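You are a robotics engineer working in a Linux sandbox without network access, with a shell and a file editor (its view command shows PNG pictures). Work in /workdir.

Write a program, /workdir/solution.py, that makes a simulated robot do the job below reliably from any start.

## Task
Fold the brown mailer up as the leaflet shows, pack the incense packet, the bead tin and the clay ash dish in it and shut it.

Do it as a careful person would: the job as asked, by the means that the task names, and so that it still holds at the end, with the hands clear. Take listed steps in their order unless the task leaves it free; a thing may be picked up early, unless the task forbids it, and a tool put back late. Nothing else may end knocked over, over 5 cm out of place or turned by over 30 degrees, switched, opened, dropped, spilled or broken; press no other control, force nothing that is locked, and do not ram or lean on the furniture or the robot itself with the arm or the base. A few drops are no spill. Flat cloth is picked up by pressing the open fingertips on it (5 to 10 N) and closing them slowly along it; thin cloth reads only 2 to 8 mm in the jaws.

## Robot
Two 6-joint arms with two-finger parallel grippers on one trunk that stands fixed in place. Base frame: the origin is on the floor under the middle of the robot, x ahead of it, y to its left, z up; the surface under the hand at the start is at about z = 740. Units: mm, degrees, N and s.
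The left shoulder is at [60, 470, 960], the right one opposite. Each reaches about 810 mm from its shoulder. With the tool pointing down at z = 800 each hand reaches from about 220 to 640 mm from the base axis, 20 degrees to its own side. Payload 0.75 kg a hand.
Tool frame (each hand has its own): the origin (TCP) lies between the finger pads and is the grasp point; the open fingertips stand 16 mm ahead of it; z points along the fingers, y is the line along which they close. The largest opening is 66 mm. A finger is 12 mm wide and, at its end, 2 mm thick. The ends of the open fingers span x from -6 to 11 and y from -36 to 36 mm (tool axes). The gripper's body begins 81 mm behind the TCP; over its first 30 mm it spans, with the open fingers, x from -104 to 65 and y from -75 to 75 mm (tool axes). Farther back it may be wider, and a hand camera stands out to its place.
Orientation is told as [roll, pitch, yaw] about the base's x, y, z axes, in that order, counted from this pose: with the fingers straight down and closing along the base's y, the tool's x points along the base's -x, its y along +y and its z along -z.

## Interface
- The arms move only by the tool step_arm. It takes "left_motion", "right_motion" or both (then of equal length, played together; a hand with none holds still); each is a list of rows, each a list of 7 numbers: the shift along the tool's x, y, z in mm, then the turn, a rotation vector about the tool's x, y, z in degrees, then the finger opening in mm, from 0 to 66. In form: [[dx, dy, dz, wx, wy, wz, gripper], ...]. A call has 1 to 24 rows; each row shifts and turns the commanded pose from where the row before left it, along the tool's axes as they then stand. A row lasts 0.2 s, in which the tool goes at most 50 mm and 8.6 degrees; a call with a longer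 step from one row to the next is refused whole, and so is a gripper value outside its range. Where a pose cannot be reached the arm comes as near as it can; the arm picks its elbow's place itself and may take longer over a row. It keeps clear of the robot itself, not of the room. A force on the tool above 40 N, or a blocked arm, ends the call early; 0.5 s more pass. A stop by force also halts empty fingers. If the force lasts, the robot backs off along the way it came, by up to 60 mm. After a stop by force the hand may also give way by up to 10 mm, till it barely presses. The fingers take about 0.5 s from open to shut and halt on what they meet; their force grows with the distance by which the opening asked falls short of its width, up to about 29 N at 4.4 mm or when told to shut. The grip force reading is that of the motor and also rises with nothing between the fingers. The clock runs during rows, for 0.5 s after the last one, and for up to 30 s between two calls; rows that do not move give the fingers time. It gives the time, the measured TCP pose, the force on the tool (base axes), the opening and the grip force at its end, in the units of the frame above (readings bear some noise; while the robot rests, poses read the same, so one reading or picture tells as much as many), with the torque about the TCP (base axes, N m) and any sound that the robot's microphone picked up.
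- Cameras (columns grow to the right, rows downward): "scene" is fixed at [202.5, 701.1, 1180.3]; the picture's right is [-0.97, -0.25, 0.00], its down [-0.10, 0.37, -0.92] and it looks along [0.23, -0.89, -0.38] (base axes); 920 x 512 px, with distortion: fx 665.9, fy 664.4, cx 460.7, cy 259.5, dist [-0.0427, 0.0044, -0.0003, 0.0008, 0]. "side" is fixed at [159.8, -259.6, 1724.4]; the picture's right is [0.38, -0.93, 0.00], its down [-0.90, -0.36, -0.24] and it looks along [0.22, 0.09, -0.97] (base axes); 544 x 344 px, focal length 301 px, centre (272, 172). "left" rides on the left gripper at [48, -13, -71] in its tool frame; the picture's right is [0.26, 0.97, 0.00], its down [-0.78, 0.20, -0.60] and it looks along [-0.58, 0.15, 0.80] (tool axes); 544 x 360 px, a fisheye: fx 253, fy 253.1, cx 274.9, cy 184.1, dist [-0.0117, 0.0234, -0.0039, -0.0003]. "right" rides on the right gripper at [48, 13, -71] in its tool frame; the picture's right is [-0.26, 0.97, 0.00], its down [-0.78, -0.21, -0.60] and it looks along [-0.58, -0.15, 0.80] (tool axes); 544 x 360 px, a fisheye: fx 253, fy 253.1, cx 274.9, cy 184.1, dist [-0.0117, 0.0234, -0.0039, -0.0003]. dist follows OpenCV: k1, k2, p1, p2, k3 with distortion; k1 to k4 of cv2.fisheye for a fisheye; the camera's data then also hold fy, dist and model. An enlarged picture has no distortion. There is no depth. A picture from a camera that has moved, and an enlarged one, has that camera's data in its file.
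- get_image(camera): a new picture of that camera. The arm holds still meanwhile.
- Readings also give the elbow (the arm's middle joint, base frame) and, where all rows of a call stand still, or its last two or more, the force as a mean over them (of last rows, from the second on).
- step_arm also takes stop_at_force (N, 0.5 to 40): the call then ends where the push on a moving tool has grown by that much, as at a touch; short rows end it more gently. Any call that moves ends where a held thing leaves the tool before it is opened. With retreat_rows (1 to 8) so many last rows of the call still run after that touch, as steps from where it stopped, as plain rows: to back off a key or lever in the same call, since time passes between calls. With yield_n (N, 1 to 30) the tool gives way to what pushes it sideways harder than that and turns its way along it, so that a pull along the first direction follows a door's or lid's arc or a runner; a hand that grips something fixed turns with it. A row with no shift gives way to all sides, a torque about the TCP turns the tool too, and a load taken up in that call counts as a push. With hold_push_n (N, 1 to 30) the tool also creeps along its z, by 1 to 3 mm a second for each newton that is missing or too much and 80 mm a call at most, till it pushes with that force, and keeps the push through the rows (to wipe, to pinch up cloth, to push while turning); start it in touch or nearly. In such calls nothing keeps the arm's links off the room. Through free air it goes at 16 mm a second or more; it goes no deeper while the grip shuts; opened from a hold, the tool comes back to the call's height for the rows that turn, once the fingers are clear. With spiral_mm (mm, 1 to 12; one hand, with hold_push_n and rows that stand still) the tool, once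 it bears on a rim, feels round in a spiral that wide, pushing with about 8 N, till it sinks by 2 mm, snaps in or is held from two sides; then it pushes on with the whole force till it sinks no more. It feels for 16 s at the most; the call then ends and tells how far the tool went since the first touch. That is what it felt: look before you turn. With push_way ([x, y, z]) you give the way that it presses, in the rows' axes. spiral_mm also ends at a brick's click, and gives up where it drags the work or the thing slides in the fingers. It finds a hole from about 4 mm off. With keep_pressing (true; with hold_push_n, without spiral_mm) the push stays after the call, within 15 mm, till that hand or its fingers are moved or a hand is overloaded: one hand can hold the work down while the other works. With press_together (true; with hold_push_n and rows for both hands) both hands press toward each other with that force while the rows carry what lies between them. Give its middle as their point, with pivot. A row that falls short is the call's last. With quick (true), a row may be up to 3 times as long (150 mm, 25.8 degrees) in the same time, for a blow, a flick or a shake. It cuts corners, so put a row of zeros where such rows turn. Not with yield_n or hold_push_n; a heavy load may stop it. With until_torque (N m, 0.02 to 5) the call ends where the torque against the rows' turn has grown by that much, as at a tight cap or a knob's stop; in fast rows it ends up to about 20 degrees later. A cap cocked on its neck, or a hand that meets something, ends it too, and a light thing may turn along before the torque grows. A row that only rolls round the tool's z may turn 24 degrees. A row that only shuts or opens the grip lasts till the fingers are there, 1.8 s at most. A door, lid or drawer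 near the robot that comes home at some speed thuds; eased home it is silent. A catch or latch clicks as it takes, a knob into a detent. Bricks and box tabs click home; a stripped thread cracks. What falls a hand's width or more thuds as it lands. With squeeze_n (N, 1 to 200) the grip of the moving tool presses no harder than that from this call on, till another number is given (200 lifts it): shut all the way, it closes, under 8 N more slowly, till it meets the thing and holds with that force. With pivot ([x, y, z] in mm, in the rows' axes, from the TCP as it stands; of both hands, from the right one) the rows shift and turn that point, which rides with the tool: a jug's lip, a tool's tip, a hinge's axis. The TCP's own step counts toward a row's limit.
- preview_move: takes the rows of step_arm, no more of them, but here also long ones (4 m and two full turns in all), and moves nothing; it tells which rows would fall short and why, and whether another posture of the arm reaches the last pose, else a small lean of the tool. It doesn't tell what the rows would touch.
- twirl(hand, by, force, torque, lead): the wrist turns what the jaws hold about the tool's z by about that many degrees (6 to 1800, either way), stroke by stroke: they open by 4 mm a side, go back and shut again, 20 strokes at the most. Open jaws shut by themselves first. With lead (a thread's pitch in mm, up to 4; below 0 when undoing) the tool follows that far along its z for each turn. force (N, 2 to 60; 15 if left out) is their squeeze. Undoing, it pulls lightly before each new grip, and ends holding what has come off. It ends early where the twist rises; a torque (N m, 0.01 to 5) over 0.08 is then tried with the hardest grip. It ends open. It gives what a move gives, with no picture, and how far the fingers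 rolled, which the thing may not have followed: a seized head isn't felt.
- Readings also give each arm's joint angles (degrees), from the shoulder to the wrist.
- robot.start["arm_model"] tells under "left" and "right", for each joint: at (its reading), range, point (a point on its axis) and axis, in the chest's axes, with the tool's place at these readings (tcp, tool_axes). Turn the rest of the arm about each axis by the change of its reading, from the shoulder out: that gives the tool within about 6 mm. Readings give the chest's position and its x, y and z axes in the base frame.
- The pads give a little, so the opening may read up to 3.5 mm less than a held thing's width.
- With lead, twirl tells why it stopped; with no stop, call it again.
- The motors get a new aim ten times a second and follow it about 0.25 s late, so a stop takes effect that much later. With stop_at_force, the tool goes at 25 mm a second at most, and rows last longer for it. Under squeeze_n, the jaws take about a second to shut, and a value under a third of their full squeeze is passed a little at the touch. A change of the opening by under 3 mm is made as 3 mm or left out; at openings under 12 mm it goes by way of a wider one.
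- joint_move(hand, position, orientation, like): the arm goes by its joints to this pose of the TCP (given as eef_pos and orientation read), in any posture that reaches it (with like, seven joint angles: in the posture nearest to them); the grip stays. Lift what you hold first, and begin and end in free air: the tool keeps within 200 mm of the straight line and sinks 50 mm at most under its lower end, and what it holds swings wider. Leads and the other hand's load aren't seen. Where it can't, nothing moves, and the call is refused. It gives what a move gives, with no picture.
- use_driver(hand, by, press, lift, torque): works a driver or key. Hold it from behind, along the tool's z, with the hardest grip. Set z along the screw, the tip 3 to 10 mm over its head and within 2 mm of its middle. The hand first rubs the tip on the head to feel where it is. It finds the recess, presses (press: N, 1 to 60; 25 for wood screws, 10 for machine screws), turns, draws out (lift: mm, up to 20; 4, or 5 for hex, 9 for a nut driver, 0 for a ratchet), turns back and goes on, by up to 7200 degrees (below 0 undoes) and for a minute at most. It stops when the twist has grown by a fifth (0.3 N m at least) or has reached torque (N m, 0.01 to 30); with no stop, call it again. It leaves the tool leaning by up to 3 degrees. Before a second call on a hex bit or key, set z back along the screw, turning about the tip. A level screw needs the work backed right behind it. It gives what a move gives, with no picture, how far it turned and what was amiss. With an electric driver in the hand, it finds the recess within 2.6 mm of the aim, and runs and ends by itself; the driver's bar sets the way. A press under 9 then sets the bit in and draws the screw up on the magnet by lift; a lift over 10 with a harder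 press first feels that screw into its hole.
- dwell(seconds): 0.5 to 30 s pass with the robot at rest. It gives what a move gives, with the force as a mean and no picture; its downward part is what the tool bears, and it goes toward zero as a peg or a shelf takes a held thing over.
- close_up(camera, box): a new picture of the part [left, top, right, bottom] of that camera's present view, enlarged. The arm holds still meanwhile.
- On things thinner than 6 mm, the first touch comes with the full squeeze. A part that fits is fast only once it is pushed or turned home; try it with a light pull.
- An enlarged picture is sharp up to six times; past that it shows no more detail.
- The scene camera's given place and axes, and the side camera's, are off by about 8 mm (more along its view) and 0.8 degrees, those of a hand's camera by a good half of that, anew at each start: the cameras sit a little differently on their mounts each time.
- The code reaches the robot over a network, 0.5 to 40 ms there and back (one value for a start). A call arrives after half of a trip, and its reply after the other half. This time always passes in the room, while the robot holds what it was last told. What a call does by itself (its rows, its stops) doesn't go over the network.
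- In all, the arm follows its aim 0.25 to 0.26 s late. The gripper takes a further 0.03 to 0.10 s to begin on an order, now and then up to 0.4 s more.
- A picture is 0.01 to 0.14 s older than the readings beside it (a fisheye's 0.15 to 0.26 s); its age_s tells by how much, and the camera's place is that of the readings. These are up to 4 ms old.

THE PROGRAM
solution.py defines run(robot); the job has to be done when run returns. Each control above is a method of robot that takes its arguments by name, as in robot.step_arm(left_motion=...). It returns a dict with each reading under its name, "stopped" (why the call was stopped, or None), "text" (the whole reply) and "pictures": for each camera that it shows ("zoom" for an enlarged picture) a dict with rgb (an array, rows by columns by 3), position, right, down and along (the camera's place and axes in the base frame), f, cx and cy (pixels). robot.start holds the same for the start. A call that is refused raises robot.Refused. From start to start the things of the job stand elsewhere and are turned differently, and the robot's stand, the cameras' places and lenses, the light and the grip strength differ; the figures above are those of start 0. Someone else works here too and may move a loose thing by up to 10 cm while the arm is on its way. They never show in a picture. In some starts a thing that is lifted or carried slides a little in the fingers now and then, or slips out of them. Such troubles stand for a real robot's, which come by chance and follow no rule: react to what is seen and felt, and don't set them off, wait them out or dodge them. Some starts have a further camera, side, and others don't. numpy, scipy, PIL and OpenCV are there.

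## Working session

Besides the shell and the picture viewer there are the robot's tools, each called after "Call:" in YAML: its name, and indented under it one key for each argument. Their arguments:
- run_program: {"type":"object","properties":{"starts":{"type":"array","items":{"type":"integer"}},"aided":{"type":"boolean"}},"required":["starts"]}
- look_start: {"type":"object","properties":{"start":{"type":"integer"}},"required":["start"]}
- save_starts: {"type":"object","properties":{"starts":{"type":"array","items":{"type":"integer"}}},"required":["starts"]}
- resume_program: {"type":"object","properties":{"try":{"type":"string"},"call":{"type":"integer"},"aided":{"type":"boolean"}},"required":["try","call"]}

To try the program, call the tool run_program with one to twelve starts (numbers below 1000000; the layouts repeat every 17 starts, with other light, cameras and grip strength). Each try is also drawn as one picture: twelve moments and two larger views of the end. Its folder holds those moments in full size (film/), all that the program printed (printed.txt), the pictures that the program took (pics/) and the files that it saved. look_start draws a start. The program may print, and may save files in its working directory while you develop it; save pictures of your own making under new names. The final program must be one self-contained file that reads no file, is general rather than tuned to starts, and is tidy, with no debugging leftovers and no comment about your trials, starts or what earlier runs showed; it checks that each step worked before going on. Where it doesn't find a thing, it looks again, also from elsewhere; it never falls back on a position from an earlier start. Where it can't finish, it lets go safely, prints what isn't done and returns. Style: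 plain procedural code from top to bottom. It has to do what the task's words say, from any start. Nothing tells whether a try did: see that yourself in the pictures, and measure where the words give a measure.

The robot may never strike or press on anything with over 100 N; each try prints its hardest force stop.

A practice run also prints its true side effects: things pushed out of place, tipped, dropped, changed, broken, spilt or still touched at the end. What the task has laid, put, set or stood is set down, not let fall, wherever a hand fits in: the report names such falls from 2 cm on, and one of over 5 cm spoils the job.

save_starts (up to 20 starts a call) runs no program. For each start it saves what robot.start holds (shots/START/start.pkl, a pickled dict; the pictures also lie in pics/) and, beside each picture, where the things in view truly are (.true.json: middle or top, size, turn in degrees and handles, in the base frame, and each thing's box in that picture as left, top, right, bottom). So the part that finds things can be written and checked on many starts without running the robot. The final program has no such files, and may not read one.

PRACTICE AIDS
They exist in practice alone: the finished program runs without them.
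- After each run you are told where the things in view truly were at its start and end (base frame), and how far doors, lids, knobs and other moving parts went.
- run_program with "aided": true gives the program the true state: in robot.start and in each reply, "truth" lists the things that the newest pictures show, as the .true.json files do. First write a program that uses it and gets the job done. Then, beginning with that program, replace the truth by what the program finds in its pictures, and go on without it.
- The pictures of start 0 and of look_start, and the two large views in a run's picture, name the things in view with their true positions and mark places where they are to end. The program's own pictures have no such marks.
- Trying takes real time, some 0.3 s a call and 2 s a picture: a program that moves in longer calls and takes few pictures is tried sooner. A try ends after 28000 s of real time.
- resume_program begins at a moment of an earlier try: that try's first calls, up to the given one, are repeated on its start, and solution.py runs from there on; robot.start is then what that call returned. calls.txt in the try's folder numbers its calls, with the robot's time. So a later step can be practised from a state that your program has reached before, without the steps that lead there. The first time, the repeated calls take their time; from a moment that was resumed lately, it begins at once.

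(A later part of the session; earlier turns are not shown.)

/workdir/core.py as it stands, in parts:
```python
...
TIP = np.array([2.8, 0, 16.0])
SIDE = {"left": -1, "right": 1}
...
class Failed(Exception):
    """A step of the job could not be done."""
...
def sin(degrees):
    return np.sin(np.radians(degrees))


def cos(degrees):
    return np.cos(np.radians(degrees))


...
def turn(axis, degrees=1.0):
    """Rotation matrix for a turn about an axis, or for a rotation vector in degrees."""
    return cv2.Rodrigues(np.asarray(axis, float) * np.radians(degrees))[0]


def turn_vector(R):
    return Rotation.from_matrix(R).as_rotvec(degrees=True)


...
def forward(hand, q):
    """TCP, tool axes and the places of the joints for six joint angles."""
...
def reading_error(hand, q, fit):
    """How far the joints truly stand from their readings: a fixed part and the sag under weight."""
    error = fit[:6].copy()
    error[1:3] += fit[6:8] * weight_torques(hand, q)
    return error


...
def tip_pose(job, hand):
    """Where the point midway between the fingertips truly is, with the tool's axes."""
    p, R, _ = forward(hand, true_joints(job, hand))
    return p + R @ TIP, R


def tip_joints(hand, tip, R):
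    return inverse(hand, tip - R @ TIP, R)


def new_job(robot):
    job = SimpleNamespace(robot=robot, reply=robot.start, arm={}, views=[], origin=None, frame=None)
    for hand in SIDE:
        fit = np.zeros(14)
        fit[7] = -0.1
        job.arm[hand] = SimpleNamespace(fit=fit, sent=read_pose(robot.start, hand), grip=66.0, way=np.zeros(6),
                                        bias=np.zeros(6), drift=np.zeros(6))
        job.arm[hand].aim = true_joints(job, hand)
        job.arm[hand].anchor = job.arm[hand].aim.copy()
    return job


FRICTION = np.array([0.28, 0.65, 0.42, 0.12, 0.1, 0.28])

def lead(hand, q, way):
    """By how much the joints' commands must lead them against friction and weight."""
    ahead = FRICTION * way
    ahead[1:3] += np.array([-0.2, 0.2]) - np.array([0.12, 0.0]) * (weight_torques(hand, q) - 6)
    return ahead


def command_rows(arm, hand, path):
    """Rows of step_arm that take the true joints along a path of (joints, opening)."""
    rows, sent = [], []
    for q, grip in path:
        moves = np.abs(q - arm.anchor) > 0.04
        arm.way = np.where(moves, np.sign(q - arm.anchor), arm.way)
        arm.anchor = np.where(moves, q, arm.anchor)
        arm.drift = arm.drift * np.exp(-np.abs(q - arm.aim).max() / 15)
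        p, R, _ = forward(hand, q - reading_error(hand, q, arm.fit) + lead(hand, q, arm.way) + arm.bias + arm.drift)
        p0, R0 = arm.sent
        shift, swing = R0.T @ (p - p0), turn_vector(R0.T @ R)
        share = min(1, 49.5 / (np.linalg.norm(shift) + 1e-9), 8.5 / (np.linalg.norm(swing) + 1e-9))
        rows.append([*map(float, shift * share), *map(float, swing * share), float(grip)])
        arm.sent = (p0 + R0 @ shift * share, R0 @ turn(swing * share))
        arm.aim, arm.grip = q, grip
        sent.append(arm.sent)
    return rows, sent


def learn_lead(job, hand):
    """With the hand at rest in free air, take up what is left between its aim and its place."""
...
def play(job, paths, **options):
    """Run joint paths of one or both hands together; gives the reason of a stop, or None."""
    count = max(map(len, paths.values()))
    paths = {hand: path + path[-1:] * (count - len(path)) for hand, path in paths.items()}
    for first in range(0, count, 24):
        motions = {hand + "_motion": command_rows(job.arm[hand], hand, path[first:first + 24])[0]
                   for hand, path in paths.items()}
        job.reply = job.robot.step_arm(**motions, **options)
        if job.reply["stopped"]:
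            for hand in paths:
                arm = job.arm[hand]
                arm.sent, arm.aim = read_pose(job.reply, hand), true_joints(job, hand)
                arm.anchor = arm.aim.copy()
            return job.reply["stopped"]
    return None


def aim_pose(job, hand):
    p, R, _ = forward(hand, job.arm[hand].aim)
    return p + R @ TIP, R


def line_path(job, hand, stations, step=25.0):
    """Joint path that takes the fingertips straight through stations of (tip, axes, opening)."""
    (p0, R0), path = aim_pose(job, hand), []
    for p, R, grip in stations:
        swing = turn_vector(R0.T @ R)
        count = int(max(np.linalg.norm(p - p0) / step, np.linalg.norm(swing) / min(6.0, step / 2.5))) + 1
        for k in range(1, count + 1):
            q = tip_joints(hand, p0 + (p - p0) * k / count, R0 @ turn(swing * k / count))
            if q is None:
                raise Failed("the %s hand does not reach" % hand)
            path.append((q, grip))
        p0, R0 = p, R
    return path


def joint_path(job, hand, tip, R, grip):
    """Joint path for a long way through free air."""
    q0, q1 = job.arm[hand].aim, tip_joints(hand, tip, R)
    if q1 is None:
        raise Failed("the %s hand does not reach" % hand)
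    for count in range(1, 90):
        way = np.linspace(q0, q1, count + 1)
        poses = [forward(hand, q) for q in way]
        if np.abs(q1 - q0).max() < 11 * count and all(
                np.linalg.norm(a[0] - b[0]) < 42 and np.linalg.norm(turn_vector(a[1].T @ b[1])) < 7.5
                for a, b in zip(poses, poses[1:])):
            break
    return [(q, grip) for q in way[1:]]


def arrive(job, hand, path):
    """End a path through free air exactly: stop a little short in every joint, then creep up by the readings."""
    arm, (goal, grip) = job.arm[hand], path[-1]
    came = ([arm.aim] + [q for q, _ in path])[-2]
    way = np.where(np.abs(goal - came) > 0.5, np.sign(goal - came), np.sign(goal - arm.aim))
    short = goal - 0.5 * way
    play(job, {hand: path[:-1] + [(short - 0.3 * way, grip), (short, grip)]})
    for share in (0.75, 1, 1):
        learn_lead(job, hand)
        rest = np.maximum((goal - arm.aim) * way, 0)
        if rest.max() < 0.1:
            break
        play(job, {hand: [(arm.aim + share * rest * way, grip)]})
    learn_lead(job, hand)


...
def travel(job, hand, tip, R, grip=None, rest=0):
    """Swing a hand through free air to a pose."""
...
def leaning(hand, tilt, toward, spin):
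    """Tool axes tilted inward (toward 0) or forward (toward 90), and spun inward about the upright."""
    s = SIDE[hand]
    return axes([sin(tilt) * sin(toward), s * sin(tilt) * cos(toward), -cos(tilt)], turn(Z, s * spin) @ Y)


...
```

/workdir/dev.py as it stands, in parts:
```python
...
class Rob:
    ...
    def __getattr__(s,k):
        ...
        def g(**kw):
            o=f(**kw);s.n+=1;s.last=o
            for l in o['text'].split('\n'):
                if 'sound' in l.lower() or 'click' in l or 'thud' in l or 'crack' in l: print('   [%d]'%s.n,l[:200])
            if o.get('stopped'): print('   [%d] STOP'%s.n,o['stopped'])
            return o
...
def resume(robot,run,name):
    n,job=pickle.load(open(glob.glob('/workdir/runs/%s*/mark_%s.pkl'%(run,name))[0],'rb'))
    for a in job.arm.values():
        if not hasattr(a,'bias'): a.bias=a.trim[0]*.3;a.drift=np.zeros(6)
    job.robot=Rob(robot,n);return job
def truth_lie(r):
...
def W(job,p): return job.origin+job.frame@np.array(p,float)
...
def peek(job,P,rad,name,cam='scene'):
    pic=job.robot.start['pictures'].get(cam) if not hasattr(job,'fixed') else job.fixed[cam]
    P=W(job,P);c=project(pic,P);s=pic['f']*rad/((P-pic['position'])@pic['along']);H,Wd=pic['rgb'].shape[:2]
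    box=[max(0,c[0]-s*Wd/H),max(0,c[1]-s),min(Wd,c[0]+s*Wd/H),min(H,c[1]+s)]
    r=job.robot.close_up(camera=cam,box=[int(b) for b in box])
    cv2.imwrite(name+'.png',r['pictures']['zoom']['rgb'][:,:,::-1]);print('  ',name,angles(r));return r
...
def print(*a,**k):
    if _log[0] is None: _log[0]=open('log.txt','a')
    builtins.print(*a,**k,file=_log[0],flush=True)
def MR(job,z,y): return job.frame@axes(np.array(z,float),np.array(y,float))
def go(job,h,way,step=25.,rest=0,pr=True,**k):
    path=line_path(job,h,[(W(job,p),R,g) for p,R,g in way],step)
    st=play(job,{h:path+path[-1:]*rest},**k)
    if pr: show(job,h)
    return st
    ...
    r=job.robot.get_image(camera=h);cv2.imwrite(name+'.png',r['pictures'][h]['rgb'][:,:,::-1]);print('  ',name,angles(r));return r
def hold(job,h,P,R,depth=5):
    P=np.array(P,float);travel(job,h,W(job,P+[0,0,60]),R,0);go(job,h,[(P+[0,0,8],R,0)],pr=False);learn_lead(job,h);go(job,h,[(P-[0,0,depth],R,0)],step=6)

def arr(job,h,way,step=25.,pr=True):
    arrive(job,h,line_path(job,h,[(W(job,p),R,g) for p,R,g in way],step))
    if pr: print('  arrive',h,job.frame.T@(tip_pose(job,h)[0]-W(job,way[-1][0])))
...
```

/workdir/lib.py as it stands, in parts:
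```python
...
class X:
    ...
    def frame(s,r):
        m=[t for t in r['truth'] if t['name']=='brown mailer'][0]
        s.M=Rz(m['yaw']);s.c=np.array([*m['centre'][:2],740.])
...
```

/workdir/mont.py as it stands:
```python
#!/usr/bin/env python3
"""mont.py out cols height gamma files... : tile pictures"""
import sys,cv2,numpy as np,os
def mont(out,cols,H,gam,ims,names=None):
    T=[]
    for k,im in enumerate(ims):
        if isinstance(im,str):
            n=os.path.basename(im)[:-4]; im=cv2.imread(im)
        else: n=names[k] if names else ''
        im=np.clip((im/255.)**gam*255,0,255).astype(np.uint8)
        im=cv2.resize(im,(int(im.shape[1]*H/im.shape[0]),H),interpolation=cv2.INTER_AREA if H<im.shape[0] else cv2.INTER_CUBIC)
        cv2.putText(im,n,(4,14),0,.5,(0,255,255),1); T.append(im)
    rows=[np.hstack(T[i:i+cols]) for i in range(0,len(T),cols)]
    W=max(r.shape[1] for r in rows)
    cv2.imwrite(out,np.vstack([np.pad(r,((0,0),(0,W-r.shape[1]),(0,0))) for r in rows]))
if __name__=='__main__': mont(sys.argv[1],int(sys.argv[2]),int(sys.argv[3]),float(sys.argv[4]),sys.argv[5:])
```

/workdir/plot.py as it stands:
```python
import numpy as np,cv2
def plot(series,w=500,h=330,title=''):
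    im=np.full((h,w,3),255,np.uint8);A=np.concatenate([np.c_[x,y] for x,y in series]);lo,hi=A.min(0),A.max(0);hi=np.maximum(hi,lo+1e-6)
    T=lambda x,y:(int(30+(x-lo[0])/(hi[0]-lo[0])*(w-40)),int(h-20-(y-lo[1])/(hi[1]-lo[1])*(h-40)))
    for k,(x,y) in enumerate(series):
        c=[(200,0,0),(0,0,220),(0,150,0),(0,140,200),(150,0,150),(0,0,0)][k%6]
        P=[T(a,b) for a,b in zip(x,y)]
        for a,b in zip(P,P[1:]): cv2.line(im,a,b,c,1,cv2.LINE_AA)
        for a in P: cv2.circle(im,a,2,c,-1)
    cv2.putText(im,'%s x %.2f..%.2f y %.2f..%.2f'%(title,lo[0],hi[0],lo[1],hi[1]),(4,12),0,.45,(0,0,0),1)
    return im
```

```bash
cd /workdir && d=$(ls -d runs/* | tail -1); cat $d/log.txt | cut -c1-150; cat > stiff.py <<'E'
import pickle,numpy as np,cv2,sys
from core import *
from plot import plot
D=[]
for d in sys.argv[1:]:
    f=open(d+'/trace.pkl','rb')
    while 1:
        try: D.append(pickle.load(f))
        except EOFError: break
def jac(h,q):
    p,R,_=forward(h,q);J=[]
    for e in np.eye(6):
        p2,R2,_=forward(h,q+e*.01);J.append(np.r_[(p2-p)/1000/np.radians(.01),turn_vector(R2@R.T)/.01])
    return np.array(J).T
ims=[]
S={h:(np.array([d[h][0]-d[h][1] for d in D]),np.array([-jac(h,d[h][1]).T@np.r_[d[h][2],d[h][3]] for d in D])) for h in SIDE}
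for j in range(6):
    ims.append(plot([(S[h][0][:,j],S[h][1][:,j]) for h in SIDE],title='j%d'%j))
    print(j,[np.polyfit(S[h][1][:,j],S[h][0][:,j],1).round(2) for h in SIDE])
cv2.imwrite('a.png',np.vstack([np.hstack(ims[:3]),np.hstack(ims[3:])]))
E
python3 stiff.py $d
```

```text
   [39] STOP stopped in row 2 (left hand): the force on the tool passed its limit at 56 N (the readings are from after the stop); the commanded pose i
   [40] STOP stopped in row 2 (right hand): the force on the tool passed its limit at 47 N (the readings are from after the stop); the commanded pose 
   [41] STOP stopped in row 3 (left hand): the force on the tool passed its limit at 55 N (the readings are from after the stop); the commanded pose i
   [42] STOP stopped in row 2 (left hand): the force on the tool passed its limit at 57 N (the readings are from after the stop); the commanded pose i
   [43] STOP stopped in row 2 (left hand): the force on the tool passed its limit at 40 N (the readings are from after the stop); the commanded pose i
   [44] STOP stopped in row 2 (left hand): the force on the tool passed its limit at 50 N (the readings are from after the stop); the commanded pose i
   [45] STOP stopped in row 3 (right hand): the force on the tool passed its limit at 50 N (the readings are from after the stop); the commanded pose 
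   [46] STOP stopped in row 2 (left hand): the force on the tool passed its limit at 50 N (the readings are from after the stop); the commanded pose i
   [48] STOP stopped in row 3 (left hand): the force on the tool passed its limit at 48 N (the readings are from after the stop); the commanded pose i
   [49] STOP stopped in row 2 (left hand): the force on the tool passed its limit at 53 N (the readings are from after the stop); the commanded pose i
   [50] STOP stopped in row 3 (right hand): the force on the tool passed its limit at 42 N (the readings are from after the stop); the commanded pose 
   [51] STOP stopped in row 3 (right hand): the force on the tool passed its limit at 45 N (the readings are from after the stop); the commanded pose 
   [52] STOP stopped in row 3 (right hand): the force on the tool passed its limit at 51 N (the readings are from after the stop); the commanded pose 
   [53] STOP stopped in row 2 (right hand): the force on the tool passed its limit at 45 N (the readings are from after the stop); the commanded pose 
   [54] STOP stopped in row 4 (right hand): the force on the tool passed its limit at 56 N (the readings are from after the stop); the commanded pose 
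   [60] STOP stopped in row 3 (right hand): the force on the tool passed its limit at 49 N (the readings are from after the stop); the commanded pose 
   [62] STOP stopped in row 3 (left hand): the force on the tool passed its limit at 47 N (the readings are from after the stop); the commanded pose i
   [63] STOP stopped in row 2 (left hand): the force on the tool passed its limit at 46 N (the readings are from after the stop); the commanded pose i
   [64] STOP stopped in row 3 (left hand): the force on the tool passed its limit at 57 N (the readings are from after the stop); the commanded pose i
   [65] STOP stopped in row 2 (left hand): the force on the tool passed its limit at 55 N (the readings are from after the stop); the commanded pose i
   [66] STOP stopped in row 3 (left hand): the force on the tool passed its limit at 52 N (the readings are from after the stop); the commanded pose i
   [67] STOP stopped in row 3 (right hand): the force on the tool passed its limit at 54 N (the readings are from after the stop); the commanded pose 
   [68] STOP stopped in row 4 (left hand): the force on the tool passed its limit at 52 N (the readings are from after the stop); the commanded pose i
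   [69] STOP stopped in row 3 (left hand): the force on the tool passed its limit at 57 N (the readings are from after the stop); the commanded pose i
   [70] STOP stopped in row 3 (right hand): the force on the tool passed its limit at 46 N (the readings are from after the stop); the commanded pose 
   [71] STOP stopped in row 3 (left hand): the force on the tool passed its limit at 58 N (the readings are from after the stop); the commanded pose i
   [72] STOP stopped in row 3 (right hand): the force on the tool passed its limit at 45 N (the readings are from after the stop); the commanded pose 
   [73] STOP stopped in row 3 (left hand): the force on the tool passed its limit at 52 N (the readings are from after the stop); the commanded pose i
   [78] STOP stopped in row 6 (right hand): the force on the tool passed its limit at 47 N (the readings are from after the stop); the commanded pose 
   [79] STOP stopped in row 3 (left hand): the force on the tool passed its limit at 64 N (the readings are from after the stop); the commanded pose i
   [80] STOP stopped in row 3 (left hand): the force on the tool passed its limit at 55 N (the readings are from after the stop); the commanded pose i
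   [81] STOP stopped in row 2 (right hand): the force on the tool passed its limit at 57 N (the readings are from after the stop); the commanded pose 
   [82] STOP stopped in row 3 (right hand): the force on the tool passed its limit at 48 N (the readings are from after the stop); the commanded pose 
   [83] STOP stopped in row 3 (left hand): the force on the tool passed its limit at 56 N (the readings are from after the stop); the commanded pose i
   [84] STOP stopped in row 3 (right hand): the force on the tool passed its limit at 50 N (the readings are from after the stop); the commanded pose 
   [85] STOP stopped in row 2 (left hand): the force on the tool passed its limit at 48 N (the readings are from after the stop); the commanded pose i
   [86] STOP stopped in row 3 (left hand): the force on the tool passed its limit at 47 N (the readings are from after the stop); the commanded pose i
   [87] STOP stopped in row 2 (left hand): the force on the tool passed its limit at 52 N (the readings are from after the stop); the commanded pose i
   [88] STOP stopped in row 3 (right hand): the force on the tool passed its limit at 54 N (the readings are from after the stop); the commanded pose 
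   [89] STOP stopped in row 2 (left hand): the force on the tool passed its limit at 64 N (the readings are from after the stop); the commanded pose i
   [90] STOP stopped in row 2 (left hand): the force on the tool passed its limit at 52 N (the readings are from after the stop); the commanded pose i
   [91] STOP stopped in row 3 (left hand): the force on the tool passed its limit at 58 N (the readings are from after the stop); the commanded pose i
   [92] STOP stopped in row 3 (right hand): the force on the tool passed its limit at 49 N (the readings are from after the stop); the commanded pose 
   [93] STOP stopped in row 3 (left hand): the force on the tool passed its limit at 54 N (the readings are from after the stop); the commanded pose i
   [94] STOP stopped in row 3 (left hand): the force on the tool passed its limit at 64 N (the readings are from after the stop); the commanded pose i
0 [array([ 0.38, -0.05]), array([ 0.74, -0.06])]
1 [array([ 0.21, -0.21]), array([ 0.26, -0.33])]
2 [array([0.18, 0.15]), array([0.06, 0.03])]
3 [array([ 0.3 , -0.23]), array([ 0.76, -0.01])]
4 [array([0.5, 0.1]), array([0.36, 0.03])]
5 [array([4.92, 0.12]), array([ 1.69, -0.  ])]
```

View /workdir/a.png

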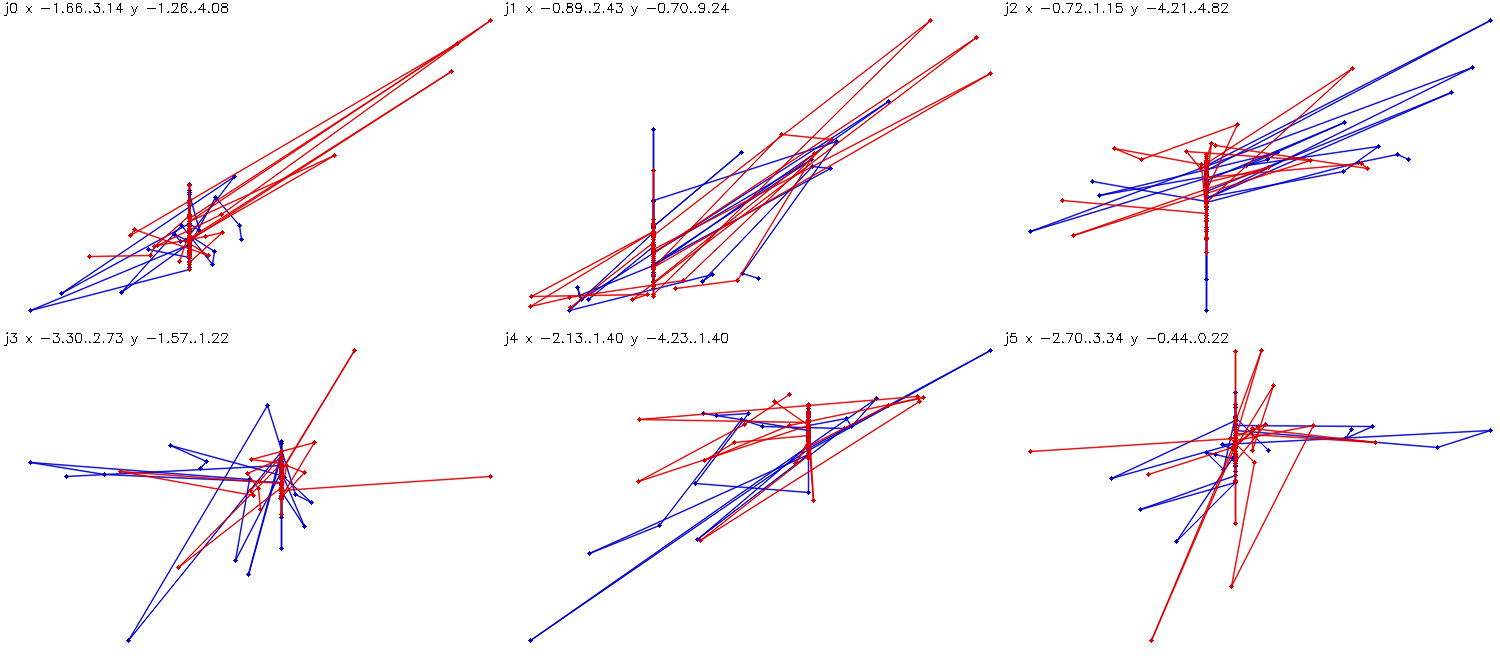

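```bash
cd /workdir && python3 - <<'E'
s=open('core.py').read()
s=s.replace('''def line_path(job, hand, stations, step=25.0):
    """Joint path that takes the fingertips straight through stations of (tip, axes, opening)."""
    (p0, R0), path = aim_pose(job, hand), []
    for p, R, grip in stations:
''','''def pushing(hand, tip, R, force):
    """The pose to aim at so that the soft joints push with a force while the fingertips stay at a pose."""
    q = tip_joints(hand, tip, R)
    if q is None:
        raise Failed("the %s hand does not reach" % hand)
    moved = [forward(hand, q + 0.01 * e) for e in np.eye(6)]
    torques = np.array([(p + A @ TIP - tip) @ force for p, A, _ in moved]) / np.radians(10)
    p, A, _ = forward(hand, q + SOFTNESS * torques)
    return p + A @ TIP, A


def line_path(job, hand, stations, step=25.0):
    """Joint path that takes the fingertips straight through stations of (tip, axes, opening[, force])."""
    (p0, R0), path = aim_pose(job, hand), []
    for p, R, grip, *force in stations:
        if force:
            p, R = pushing(hand, p, R, force[0])
''')
s=s.replace("FRICTION = np.array(","SOFTNESS = np.array([0.75, 0.22, 0.25, 1.5, 0.55, 4.0])\nFRICTION = np.array(")
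open('core.py','w').write(s)
s=open('dev.py').read()
s=s.replace("[(W(job,p),R,g) for p,R,g in way],step)\n    st=","[(W(job,p),R,g,*[job.frame@np.array(f,float) for f in F]) for p,R,g,*F in way],step)\n    st=")
s=s.replace("def hold(job,h,P,R,depth=5):","def hold(job,h,P,R,F=12,g=0):")
s=s.replace("travel(job,h,W(job,P+[0,0,60]),R,0);go(job,h,[(P+[0,0,8],R,0)],pr=False);learn_lead(job,h);go(job,h,[(P-[0,0,depth],R,0)],step=6)","travel(job,h,W(job,P+[0,0,60]),R,g);go(job,h,[(P+[0,0,7],R,g)],pr=False);learn_lead(job,h);go(job,h,[(P,R,g),(P,R,g,[0,0,-F])],step=6)")
s=s.replace("print('   [%d] STOP'%s.n,o['stopped'])","print('   [%d] STOP'%s.n,o['stopped'][:110])")
open('dev.py','w').write(s)
E
cat > solution.py <<'E'
import sys; sys.path.insert(0,'/workdir')
from dev import *
def run(robot):
    job=resume(robot,'010_start13','cal')
    for h,P,lean in (('left',[-260,0,0],(0,0,0)),('left',[-180,120,0],(40,0,0)),('right',[180,120,0],(35,10,0)),('right',[170,-90,0],(10,0,70))):
        R=leaning(h,*lean);hold(job,h,P,R,12)
        P=job.frame.T@(tip_pose(job,h)[0]-job.origin)
        for F in ([0,0,-20],[8,0,-16],[-8,0,-16],[0,8,-16],[0,-8,-16],[0,0,-8],[0,0,-3]):
            go(job,h,[(P,R,0,F)],step=6,pr=False);print(F,-job.frame.T@job.reply[h+'_wrist_force'],job.frame.T@(tip_pose(job,h)[0]-job.origin)-P)
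        go(job,h,[(P+[0,0,80],R,0)],pr=False);learn_lead(job,h)
E
```

```text
(no output)
```

Call:
resume_program:
  try: "010_start13"
  call: 35

```text
start 13: the program ran to its end; ended at 118 s after 44 calls; force stops 0; side effects: none; picture: runs/019_start13/film.png
truly, at the start (base frame, mm): brown mailer middle [334.0, 12.0, 741.0], turned -72.0 degrees; incense packet middle [500.0, -375.0, 749.0], turned -170.0 degrees; brown mailer inside top [338.0, 13.0, 743.0], turned -72.0 degrees; bead tin middle [446.0, 296.0, 749.0], turned -21.0 degrees; clay ash dish middle [586.0, -210.0, 748.0], turned 59.0 degrees; brown mailer left outer wall middle [295.0, 130.0, 741.0], turned to -0.0 degrees (shut 90.0, open 0.0); brown mailer left back ear middle [378.0, 146.0, 741.0], turned to 0.0 degrees (shut 90.0, open 0.0); brown mailer back wall middle [415.0, 39.0, 741.0], turned to -0.0 degrees (shut 90.0, open 0.0); brown mailer left wall top middle [284.0, 164.0, 741.0], turned to 0.0 degrees (shut 90.0, open 0.0); brown mailer left front ear middle [219.0, 93.0, 741.0], turned to -0.0 degrees (shut 90.0, open 0.0); brown mailer front wall middle [253.0, -15.0, 741.0], turned to 0.0 degrees (shut 90.0, open 0.0); brown mailer left inner wall middle [273.0, 196.0, 741.0], turned to 0.0 degrees (shut 90.0, open 0.0); brown mailer left lid wing middle [462.0, 165.0, 741.0], turned to 0.0 degrees (shut 90.0, open 0.0); brown mailer lid middle [495.0, 65.0, 741.0], turned to -0.0 degrees (shut 90.0, open 0.0); brown mailer right back ear middle [450.0, -70.0, 741.0], turned to 0.0 degrees (shut 90.0, open 0.0); brown mailer right inner wall middle [395.0, -173.0, 741.0], turned to 0.0 degrees (shut 90.0, open 0.0)
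truly, at the end (base frame, mm): brown mailer middle [334.0, 12.0, 741.0], turned -72.0 degrees; incense packet middle [500.0, -375.0, 749.0], turned -170.0 degrees; brown mailer inside top [338.0, 13.0, 743.0], turned -72.0 degrees; bead tin middle [446.0, 296.0, 749.0], turned -21.0 degrees; clay ash dish middle [586.0, -210.0, 748.0], turned 59.0 degrees; brown mailer right front ear middle [290.0, -123.0, 741.0], turned to -0.0 degrees (shut 90.0, open 0.0); brown mailer left back ear middle [378.0, 146.0, 741.0], turned to 0.0 degrees (shut 90.0, open 0.0); brown mailer right wall top middle [384.0, -140.0, 741.0], turned to 0.0 degrees (shut 90.0, open 0.0); brown mailer right inner wall middle [395.0, -173.0, 741.0], turned to 0.0 degrees (shut 90.0, open 0.0); brown mailer left lid wing middle [462.0, 165.0, 741.0], turned to 0.0 degrees (shut 90.0, open 0.0); brown mailer right outer wall middle [373.0, -107.0, 741.0], turned to -0.0 degrees (shut 90.0, open 0.0); brown mailer left inner wall middle [273.0, 196.0, 741.0], turned to 0.0 degrees (shut 90.0, open 0.0); brown mailer left wall top middle [284.0, 164.0, 741.0], turned to 0.0 degrees (shut 90.0, open 0.0); brown mailer left outer wall middle [295.0, 130.0, 741.0], turned to -0.0 degrees (shut 90.0, open 0.0); brown mailer front wall middle [253.0, -15.0, 741.0], turned to 0.0 degrees (shut 90.0, open 0.0); brown mailer right back ear middle [450.0, -70.0, 741.0], turned to 0.0 degrees (shut 90.0, open 0.0)
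truly, parts that move: brown mailer left outer wall turns from 90 (shut) to 0 (open) degrees: -0 at the start, -0 to -0 on the way, -0 at the end; brown mailer left back ear turns from 90 (shut) to 0 (open) degrees: 0 at the start, 0 to 0 on the way, 0 at the end; brown mailer back wall turns from 90 (shut) to 0 (open) degrees: -0 at the start, -0 to -0 on the way, -0 at the end; brown mailer left wall top turns from 90 (shut) to 0 (open) degrees: 0 at the start, 0 to 0 on the way, 0 at the end; brown mailer left front ear turns from 90 (shut) to 0 (open) degrees: -0 at the start, -0 to -0 on the way, -0 at the end; brown mailer front wall turns from 90 (shut) to 0 (open) degrees: 0 at the start, 0 to 0 on the way, 0 at the end; brown mailer left inner wall turns from 90 (shut) to 0 (open) degrees: 0 at the start, 0 to 0 on the way, 0 at the end; brown mailer left lid wing turns from 90 (shut) to 0 (open) degrees: 0 at the start, 0 to 0 on the way, 0 at the end
```

```bash
cd /workdir && d=$(ls -d runs/* | tail -1); cat $d/log.txt | cut -c1-150; python3 stiff.py $d runs/017*
```

```text
 l aim [-265.7   -2.5   -4.6] at [-260.4   -0.9   -0.4] rot 1.2 F [-1.4  1.  15.6] g 0.0 25.6
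[0, 0, -20] [  2.5  -3.9 -30.3] [ 0.  0. -0.]
[8, 0, -16] [ 0.3 -0.6  1.3] [10.5 -3.3  1.4]
[-8, 0, -16] [-12.8   4.  -15.2] [ 5.  -4.7 -0.2]
[0, 8, -16] [ 1.7  2.9 -3.9] [-1.5  6.2 -0. ]
[0, -8, -16] [  3.1 -15.3 -19. ] [-1.5  6.  -0.1]
[0, 0, -8] [ 0.5 -0.1  1. ] [1.9 2.7 0.9]
[0, 0, -3] [-0.2 -0.5  0.2] [3.6 4.5 1.8]
 l aim [-187.6  114.3  -10.9] at [-179.3  119.4    0.8] rot 2.2 F [ 2.3  1.8 14. ] g 0.0 26.3
[0, 0, -20] [ -3.6  -3.1 -19.7] [-0.   0.1 -0. ]
[8, 0, -16] [ 1.9 -0.1 -0.7] [ 3.4 -4.   0.4]
[-8, 0, -16] [-12.9  -0.2 -17.2] [ 3.7 -8.7 -0. ]
[0, 8, -16] [ 0.2  8.3 -8.3] [ 0.3 -0.7  0.1]
[0, -8, -16] [ -0.2 -11.6 -20.1] [-0.1 -0.4 -0.1]
[0, 0, -8] [ 1.6  1.5 -1.9] [ 0.1 -0.5  0. ]
[0, 0, -3] [0.6 0.8 0.9] [0.8 0.3 0.9]
 r aim [184.1 107.2 -20.2] at [180.4 120.9   1.8] rot 2.9 F [-1.7 -1.  16.9] g 0.0 24.6
[0, 0, -20] [  2.9  -1.7 -20.9] [ 0.1 -0.  -0. ]
[8, 0, -16] [  9.3   1.7 -11.6] [-0.1  0.1  0.1]
[-8, 0, -16] [-10.    3.3 -18.5] [ 0.3 -0.3 -0.1]
[0, 8, -16] [  2.3   8.3 -12.8] [ 0.1  0.  -0.2]
[0, -8, -16] [ -0.2  -8.1 -20. ] [ 0.3 -0.3  0.1]
[0, 0, -8] [-0.3 -0.9  0.2] [0.9 0.8 0.6]
[0, 0, -3] [-0.4  2.2  0.9] [0.6 0.7 0.8]
 r aim [174.5 -97.9  -8.5] at [171.1 -90.4   1. ] rot 1.7 F [-0.1  2.  15.9] g 0.0 24.6
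[0, 0, -20] [  2.6  -3.3 -19.2] [-0. -0. -0.]
[8, 0, -16] [ 7.4 -1.6 -7. ] [ 4.2 -1.5 -0.1]
[-8, 0, -16] [-2.1  1.1 -0.9] [-9.2 -7.7  0.4]
[0, 8, -16] [-1.7  1.4 -1.5] [6.4 8.7 2.1]
[0, -8, -16] [ -1.9 -14.2 -14.7] [6.9 6.1 0.1]
[0, 0, -8] [-0.1 -1.   0.7] [ 5.4  2.5 -0.1]
[0, 0, -3] [-0.5 -1.3  1.9] [4.6 2.6 0.5]
0 [array([0.72, 0.1 ]), array([ 0.75, -0.25])]
1 [array([0.24, 0.14]), array([ 0.23, -0.16])]
2 [array([0.32, 0.13]), array([0.28, 0.23])]
3 [array([0.8 , 0.17]), array([0.88, 0.22])]
4 [array([ 0.73, -0.35]), array([ 0.34, -0.31])]
5 [array([11.61, -0.28]), array([ 3. , -0.7])]
```

View /workdir/a.png

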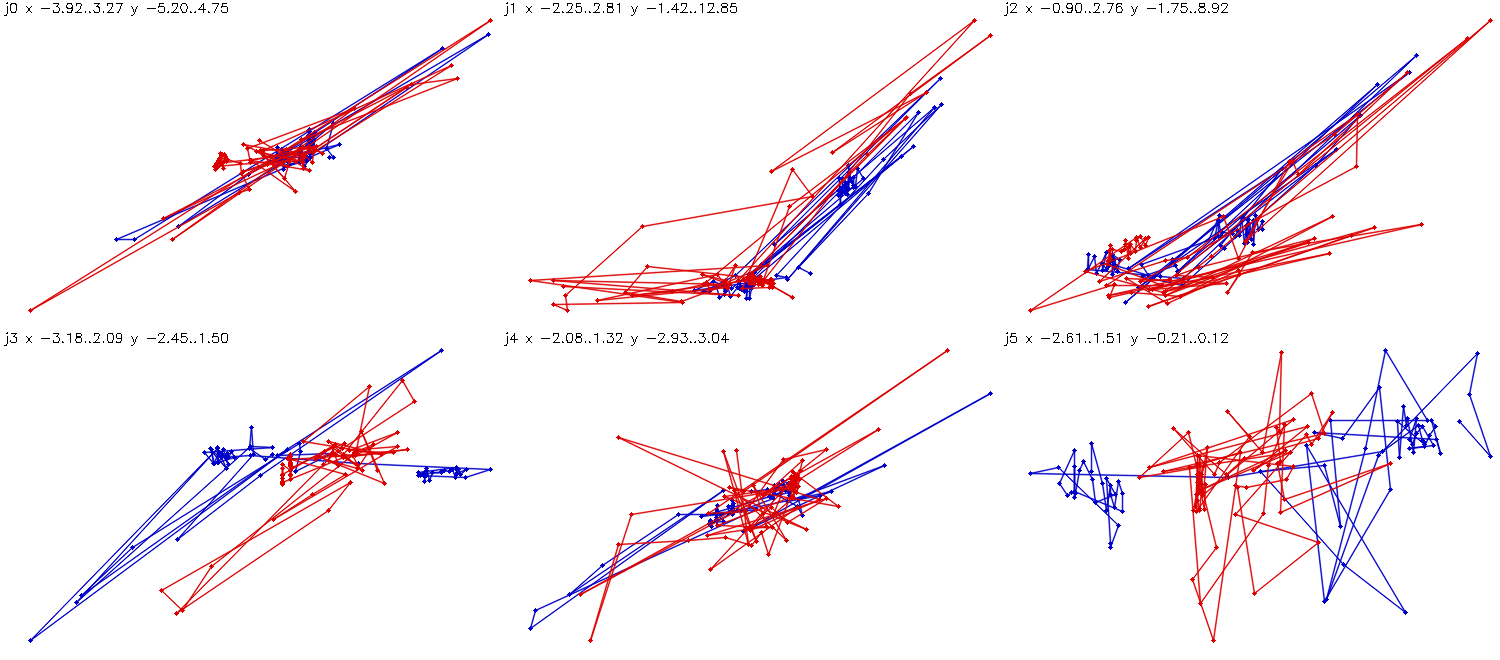

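```bash
cd /workdir && python3 - <<'E'
s=open('core.py').read()
a=s.index("def pushing(");b=s.index("def joint_path(")
s=s[:a]+'''def line_path(job, hand, stations, step=25.0):
    """Joint path that takes the fingertips straight through stations of (tip, axes, opening[, push])."""
    (p0, R0), push0, path = aim_pose(job, hand), job.arm[hand].push, []
    for p, R, grip, *push in stations:
        swing, push = turn_vector(R0.T @ R), push[0] if push else NO_PUSH
        count = int(max(np.linalg.norm(p - p0) / step, np.linalg.norm(swing) / min(6.0, step / 2.5),
                        np.linalg.norm(push - push0) / 5)) + 1
        for share in np.arange(1, count + 1) / count:
            q = tip_joints(hand, p0 + (p - p0) * share, R0 @ turn(swing * share))
            if q is None:
                raise Failed("the %s hand does not reach" % hand)
            path.append((q, grip, push0 + (push - push0) * share))
        p0, R0, push0 = p, R, push
    return path


'''+s[b:]
s=s.replace("SOFTNESS = np.array([0.75, 0.22, 0.25, 1.5, 0.55, 4.0])","NO_PUSH = np.zeros(3)\nSOFTNESS = np.array([0.74, 0.2, 0.26, 1.1, 0.6, 4.0])")
s=s.replace('''def command_rows(arm, hand, path):
    """Rows of step_arm that take the true joints along a path of (joints, opening)."""
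    rows, sent = [], []
    for q, grip in path:
''','''def push_lead(hand, q, push):
    """By how much the soft joints' commands must lead them for the fingertips to push with a force."""
    if not np.any(push):
        return np.zeros(6)
    tips = np.array([p + R @ TIP for p, R, _ in (forward(hand, q + 0.01 * e) for e in np.eye(7, 6))])
    return SOFTNESS * ((tips[:6] - tips[6]) @ push) / np.radians(10)


def command_rows(arm, hand, path):
    """Rows of step_arm that take the true joints along a path of (joints, opening, push)."""
    rows = []
    for q, grip, push in path:
''')
s=s.replace("""        p, R, _ = forward(hand, q - reading_error(hand, q, arm.fit) + lead(hand, q, arm.way) + arm.bias + arm.drift)
""","""        p, R, _ = forward(hand, q - reading_error(hand, q, arm.fit) + lead(hand, q, arm.way)
                          + push_lead(hand, q, push) + arm.bias + arm.drift)
""")
s=s.replace("""        arm.aim, arm.grip = q, grip
        sent.append(arm.sent)
    return rows, sent""","""        arm.aim, arm.grip, arm.push = q, grip, push
    return rows""")
s=s.replace("path[first:first + 24])[0]","path[first:first + 24])")
s=s.replace("arm.anchor = arm.aim.copy()\n            return","arm.anchor, arm.push = arm.aim.copy(), NO_PUSH\n            return")
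s=s.replace("bias=np.zeros(6), drift=np.zeros(6))","bias=np.zeros(6), drift=np.zeros(6), push=NO_PUSH)")
s=s.replace("return [(q, grip) for q in way[1:]]","return [(q, grip, NO_PUSH) for q in way[1:]]")
s=s.replace("arm, (goal, grip) = job.arm[hand], path[-1]","arm, (goal, grip, _) = job.arm[hand], path[-1]")
s=s.replace("[q for q, _ in path])","[row[0] for row in path])")
s=s.replace("[(short - 0.3 * way, grip), (short, grip)]","[(short - 0.3 * way, grip, NO_PUSH), (short, grip, NO_PUSH)]")
s=s.replace("[(arm.aim + share * rest * way, grip)]","[(arm.aim + share * rest * way, grip, NO_PUSH)]")
open('core.py','w').write(s)
s=open('dev.py').read()
s=s.replace("a.drift=np.zeros(6)\n","a.drift=np.zeros(6);a.push=NO_PUSH\n")
open('dev.py','w').write(s)
E
cat > solution.py <<'E'
import sys; sys.path.insert(0,'/workdir')
from dev import *
def run(robot):
    job=resume(robot,'010_start13','cal')
    hold(job,'left',[-30,85,3],MR(job,[sin(35),0,-cos(35)],-X),16)
    h='right';a=8;R=MR(job,[-sin(a),0,-cos(a)],-X);y=80;g=50;B=job.frame.T@R[:,1]*g/2
    A=lambda p,F=(0,0,0):(np.array(p)+B,R,g,F)
    travel(job,h,W(job,[125,y,50]),R,g);arr(job,h,[A([146,y,6])[:3]])
    go(job,h,[A([145,y,0]),A([145,y,0],[0,0,-5])],step=3)
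    go(job,h,[A([139,y,0],[-6,0,-3])],step=4)
    peek(job,[110,y,20],45,'p0')
    arc=lambda t,r,e=0:[90+r*cos(t)+e*sin(t),y,1.5+r*sin(t)-e*cos(t)]
    for t in (0,12,24,36,48):
        go(job,h,[A([90+49.5*cos(t),y,49.5*sin(t)],[-6*cos(t),0,-6*sin(t)])],step=4)
        peek(job,[110,y,20],45,'o%d'%t)
    go(job,h,[A(arc(48,70))],step=10)
    peek(job,[110,y,20],45,'p2')
    a=35;R=MR(job,[-sin(a),0,-cos(a)],-X)
    go(job,h,[([160,y,40],R,0)]);arr(job,h,[([150,y,2],R,0)]);go(job,h,[([130,y,2],R,0)],step=10)
    k=3
    for t0,t1 in((10,60),(45,90),(70,110),(90,130),(110,155)):
        go(job,h,[(arc(t,38,4),R,0) for t in np.linspace(t0,t1,5)],step=8)
        peek(job,[100,y,20],45,'p%d'%k)
        go(job,h,[(arc(t,38,4),R,0) for t in np.linspace(t1,t1-50,4)],step=8)
        peek(job,[100,y,20],45,'q%d'%k);k+=1
E
```

```text
(no output)
```

Call:
resume_program:
  try: "010_start13"
  call: 35
  aided: true

```text
start 13: the program ran to its end; ended at 101 s after 49 calls; force stops 0; side effects: mailer back is still touched; mailer right back ear is still touched; picture: runs/020_start13/film.png
truly, at the start (base frame, mm): brown mailer middle [334.0, 12.0, 741.0], turned -72.0 degrees; incense packet middle [500.0, -375.0, 749.0], turned -170.0 degrees; brown mailer inside top [338.0, 13.0, 743.0], turned -72.0 degrees; bead tin middle [446.0, 296.0, 749.0], turned -21.0 degrees; clay ash dish middle [586.0, -210.0, 748.0], turned 59.0 degrees; brown mailer left outer wall middle [295.0, 130.0, 741.0], turned to -0.0 degrees (shut 90.0, open 0.0); brown mailer left back ear middle [378.0, 146.0, 741.0], turned to 0.0 degrees (shut 90.0, open 0.0); brown mailer back wall middle [415.0, 39.0, 741.0], turned to -0.0 degrees (shut 90.0, open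 0.0); brown mailer left wall top middle [284.0, 164.0, 741.0], turned to 0.0 degrees (shut 90.0, open 0.0); brown mailer left front ear middle [219.0, 93.0, 741.0], turned to -0.0 degrees (shut 90.0, open 0.0); brown mailer front wall middle [253.0, -15.0, 741.0], turned to 0.0 degrees (shut 90.0, open 0.0); brown mailer left inner wall middle [273.0, 196.0, 741.0], turned to 0.0 degrees (shut 90.0, open 0.0); brown mailer left lid wing middle [462.0, 165.0, 741.0], turned to 0.0 degrees (shut 90.0, open 0.0); brown mailer lid middle [495.0, 65.0, 741.0], turned to -0.0 degrees (shut 90.0, open 0.0); brown mailer right back ear middle [450.0, -70.0, 741.0], turned to 0.0 degrees (shut 90.0, open 0.0); brown mailer right inner wall middle [395.0, -173.0, 741.0], turned to 0.0 degrees (shut 90.0, open 0.0)
truly, at the end (base frame, mm): brown mailer middle [334.0, 13.0, 742.0], turned -72.0 degrees; incense packet middle [500.0, -375.0, 749.0], turned -170.0 degrees; brown mailer inside top [337.0, 14.0, 743.0], turned -72.0 degrees; bead tin middle [446.0, 296.0, 749.0], turned -21.0 degrees; clay ash dish middle [586.0, -210.0, 748.0], turned 59.0 degrees; brown mailer right back ear middle [441.0, -43.0, 765.0], turned to 97.4 degrees (shut 90.0, open 0.0); brown mailer back wall middle [415.0, 40.0, 741.0], turned to 0.0 degrees (shut 90.0, open 0.0); brown mailer left back ear middle [378.0, 147.0, 742.0], turned to 0.1 degrees (shut 90.0, open 0.0); brown mailer lid middle [495.0, 66.0, 742.0], turned to 0.1 degrees (shut 90.0, open 0.0); brown mailer right outer wall middle [373.0, -106.0, 742.0], turned to 0.0 degrees (shut 90.0, open 0.0); brown mailer right lid wing middle [528.0, -34.0, 742.0], turned to 0.1 degrees (shut 90.0, open 0.0); brown mailer left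 lid wing middle [462.0, 166.0, 742.0], turned to 0.1 degrees (shut 90.0, open 0.0); brown mailer right wall top middle [384.0, -139.0, 742.0], turned to -0.0 degrees (shut 90.0, open 0.0); brown mailer left outer wall middle [294.0, 131.0, 742.0], turned to 0.0 degrees (shut 90.0, open 0.0); brown mailer right inner wall middle [395.0, -172.0, 742.0], turned to -0.0 degrees (shut 90.0, open 0.0); brown mailer left wall top middle [283.0, 164.0, 742.0], turned to -0.0 degrees (shut 90.0, open 0.0)
truly, parts that move: brown mailer left outer wall turns from 90 (shut) to 0 (open) degrees: -0 at the start, -0 to -0 on the way, 0 at the end; brown mailer left back ear turns from 90 (shut) to 0 (open) degrees: 0 at the start, 0 to 0.1 on the way, 0.1 at the end; brown mailer back wall turns from 90 (shut) to 0 (open) degrees: -0 at the start, -0 to -0 on the way, 0 at the end; brown mailer left wall top turns from 90 (shut) to 0 (open) degrees: 0 at the start, 0 to 0 on the way, -0 at the end; brown mailer left front ear turns from 90 (shut) to 0 (open) degrees: -0 at the start, -0 to -0 on the way, -0 at the end; brown mailer front wall turns from 90 (shut) to 0 (open) degrees: 0 at the start, 0 to 0 on the way, -0 at the end; brown mailer left inner wall turns from 90 (shut) to 0 (open) degrees: 0 at the start, 0 to 0 on the way, -0 at the end; brown mailer left lid wing turns from 90 (shut) to 0 (open) degrees: 0 at the start, 0 to 0.1 on the way, 0.1 at the end
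```

```bash
cd /workdir && d=$(ls -d runs/* | tail -1); cat $d/log.txt; python3 mont.py a.png 4 200 0.8 $d/p0.png $d/o[1-4]*.png $d/p[2-7].png $d/q7.png
```

```text
 l aim [-30.  85.   3.] at [-30.5  85.    3.2] rot 0.4 F [ 3.7  1.8 15. ] g 0.0 25.6
  arrive right [-0.4 -0.5 -3.2]
 r aim [120.2  80.    3.5] at [121.   81.5   4. ] rot 0.4 F [ 0.7  0.1 10.9] g 49.9 0.1
 r aim [114.2  80.    3.5] at [112.7  80.6   3.8] rot 0.5 F [ 8.7 -6.3  5.6] g 50.9 2.7
   p0  [([334.0, 12.0, 742.0], -72.0, 0)]
 r aim [114.7  80.    3.5] at [112.5  80.5   3.9] rot 0.5 F [3.8 5.1 2.5] g 50.9 2.9
   o0  [([334.0, 12.0, 742.0], -72.0, 0)]
 r aim [113.7  80.   13.8] at [112.4  79.9   9. ] rot 0.2 F [ 3.1  3.4 -1.9] g 50.9 2.4
   o12 rbe=5.8 [([334.0, 12.0, 742.0], -72.0, 0)]
 r aim [110.5  80.   23.6] at [111.7  79.7  15.5] rot 0.2 F [ 4.3  1.7 -2.4] g 50.6 2.1
   o24 rbe=13.5 [([333.0, 12.0, 742.0], -72.0, 0)]
 r aim [105.3  80.   32.6] at [86.4 66.5 23.9] rot 1.9 F [-1.5 -0.6 -1.6] g 49.9 0.0
   o36 rbe=3.7 [([333.0, 12.0, 742.0], -72.0, 0)]
 r aim [98.4 80.  40.3] at [85.3 69.1 32.3] rot 1.3 F [ 0.9  0.  -1.7] g 49.9 0.0
   o48 rbe=3.7 [([333.0, 12.0, 742.0], -72.0, 0)]
 r aim [112.1  80.   57. ] at [111.1  78.5  52.3] rot 0.5 F [-1.8  5.  -1.6] g 49.9 0.0
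   p2 rbe=3.7 [([333.0, 12.0, 742.0], -72.0, 0)]
 r aim [160.  80.  40.] at [161.7  80.1  39.2] rot 0.5 F [-0.8  1.6  1.4] g 0.0 25.9
  arrive right [-0.1  2.1  0.2]
 r aim [130.  80.   2.] at [137.9  79.8   2. ] rot 0.7 F [ 3.9 -6.2  1.7] g 0.0 25.8
 r aim [112.5  80.   32.4] at [127.6  80.8  29. ] rot 1.3 F [ 5.4 -4.2  0.3] g 0.0 26.0
   p3 rbe=38.8 [([334.0, 12.0, 742.0], -72.0, 0)]
 r aim [128.1  80.    4.2] at [136.1  81.2   4.7] rot 0.9 F [ 3.2 -3.7  1.9] g 0.0 25.7
   q3 rbe=12.5 [([334.0, 13.0, 742.0], -72.0, 0)]
 r aim [94.  80.  39.5] at [98.3 81.3 40.2] rot 0.4 F [ 1.5 -3.6  0.9] g 0.0 25.8
   p4 rbe=78.5 [([334.0, 13.0, 742.0], -72.0, 0)]
 r aim [121.7  80.   22.9] at [122.   79.4  22.5] rot 0.2 F [-0.4  0.7  1.7] g 0.0 25.8
   q4 rbe=45.1 [([334.0, 13.0, 742.0], -72.0, 0)]
 r aim [80.8 80.  38.6] at [85.2 81.4 36.8] rot 0.6 F [ 2.8 -4.4  1.2] g 0.0 25.9
   p5 rbe=98.1 [([334.0, 13.0, 742.0], -72.0, 0)]
 r aim [112.5  80.   32.4] at [111.8  78.   29.9] rot 0.5 F [-0.9  1.6  0.7] g 0.0 25.6
   q5 rbe=59.8 [([334.0, 13.0, 742.0], -72.0, 0)]
 r aim [68.6 80.  33.2] at [72.7 82.  31.8] rot 0.4 F [ 2.6 -4.9  2.4] g 0.0 25.7
   p6 rbe=120.3 [([334.0, 13.0, 742.0], -72.0, 0)]
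 r aim [100.5  80.   38.2] at [101.5  78.2  34.4] rot 0.9 F [-1.6  4.7 -2.3] g 0.0 25.8
   q6 rbe=73.1 [([334.0, 13.0, 742.0], -72.0, 0)]
 r aim [57.3 80.  21.2] at [60.4 81.4 22.1] rot 0.6 F [ 2.1 -3.6  0.7] g 0.0 26.4
   p7 rbe=146.3 [([334.0, 13.0, 742.0], -72.0, 0)]
 r aim [84.  80.  39.2] at [85.9 77.2 33.9] rot 0.6 F [-1.4  5.1 -2.2] g 0.0 25.7
   q7 rbe=97.4 [([334.0, 13.0, 742.0], -72.0, 0)]
```

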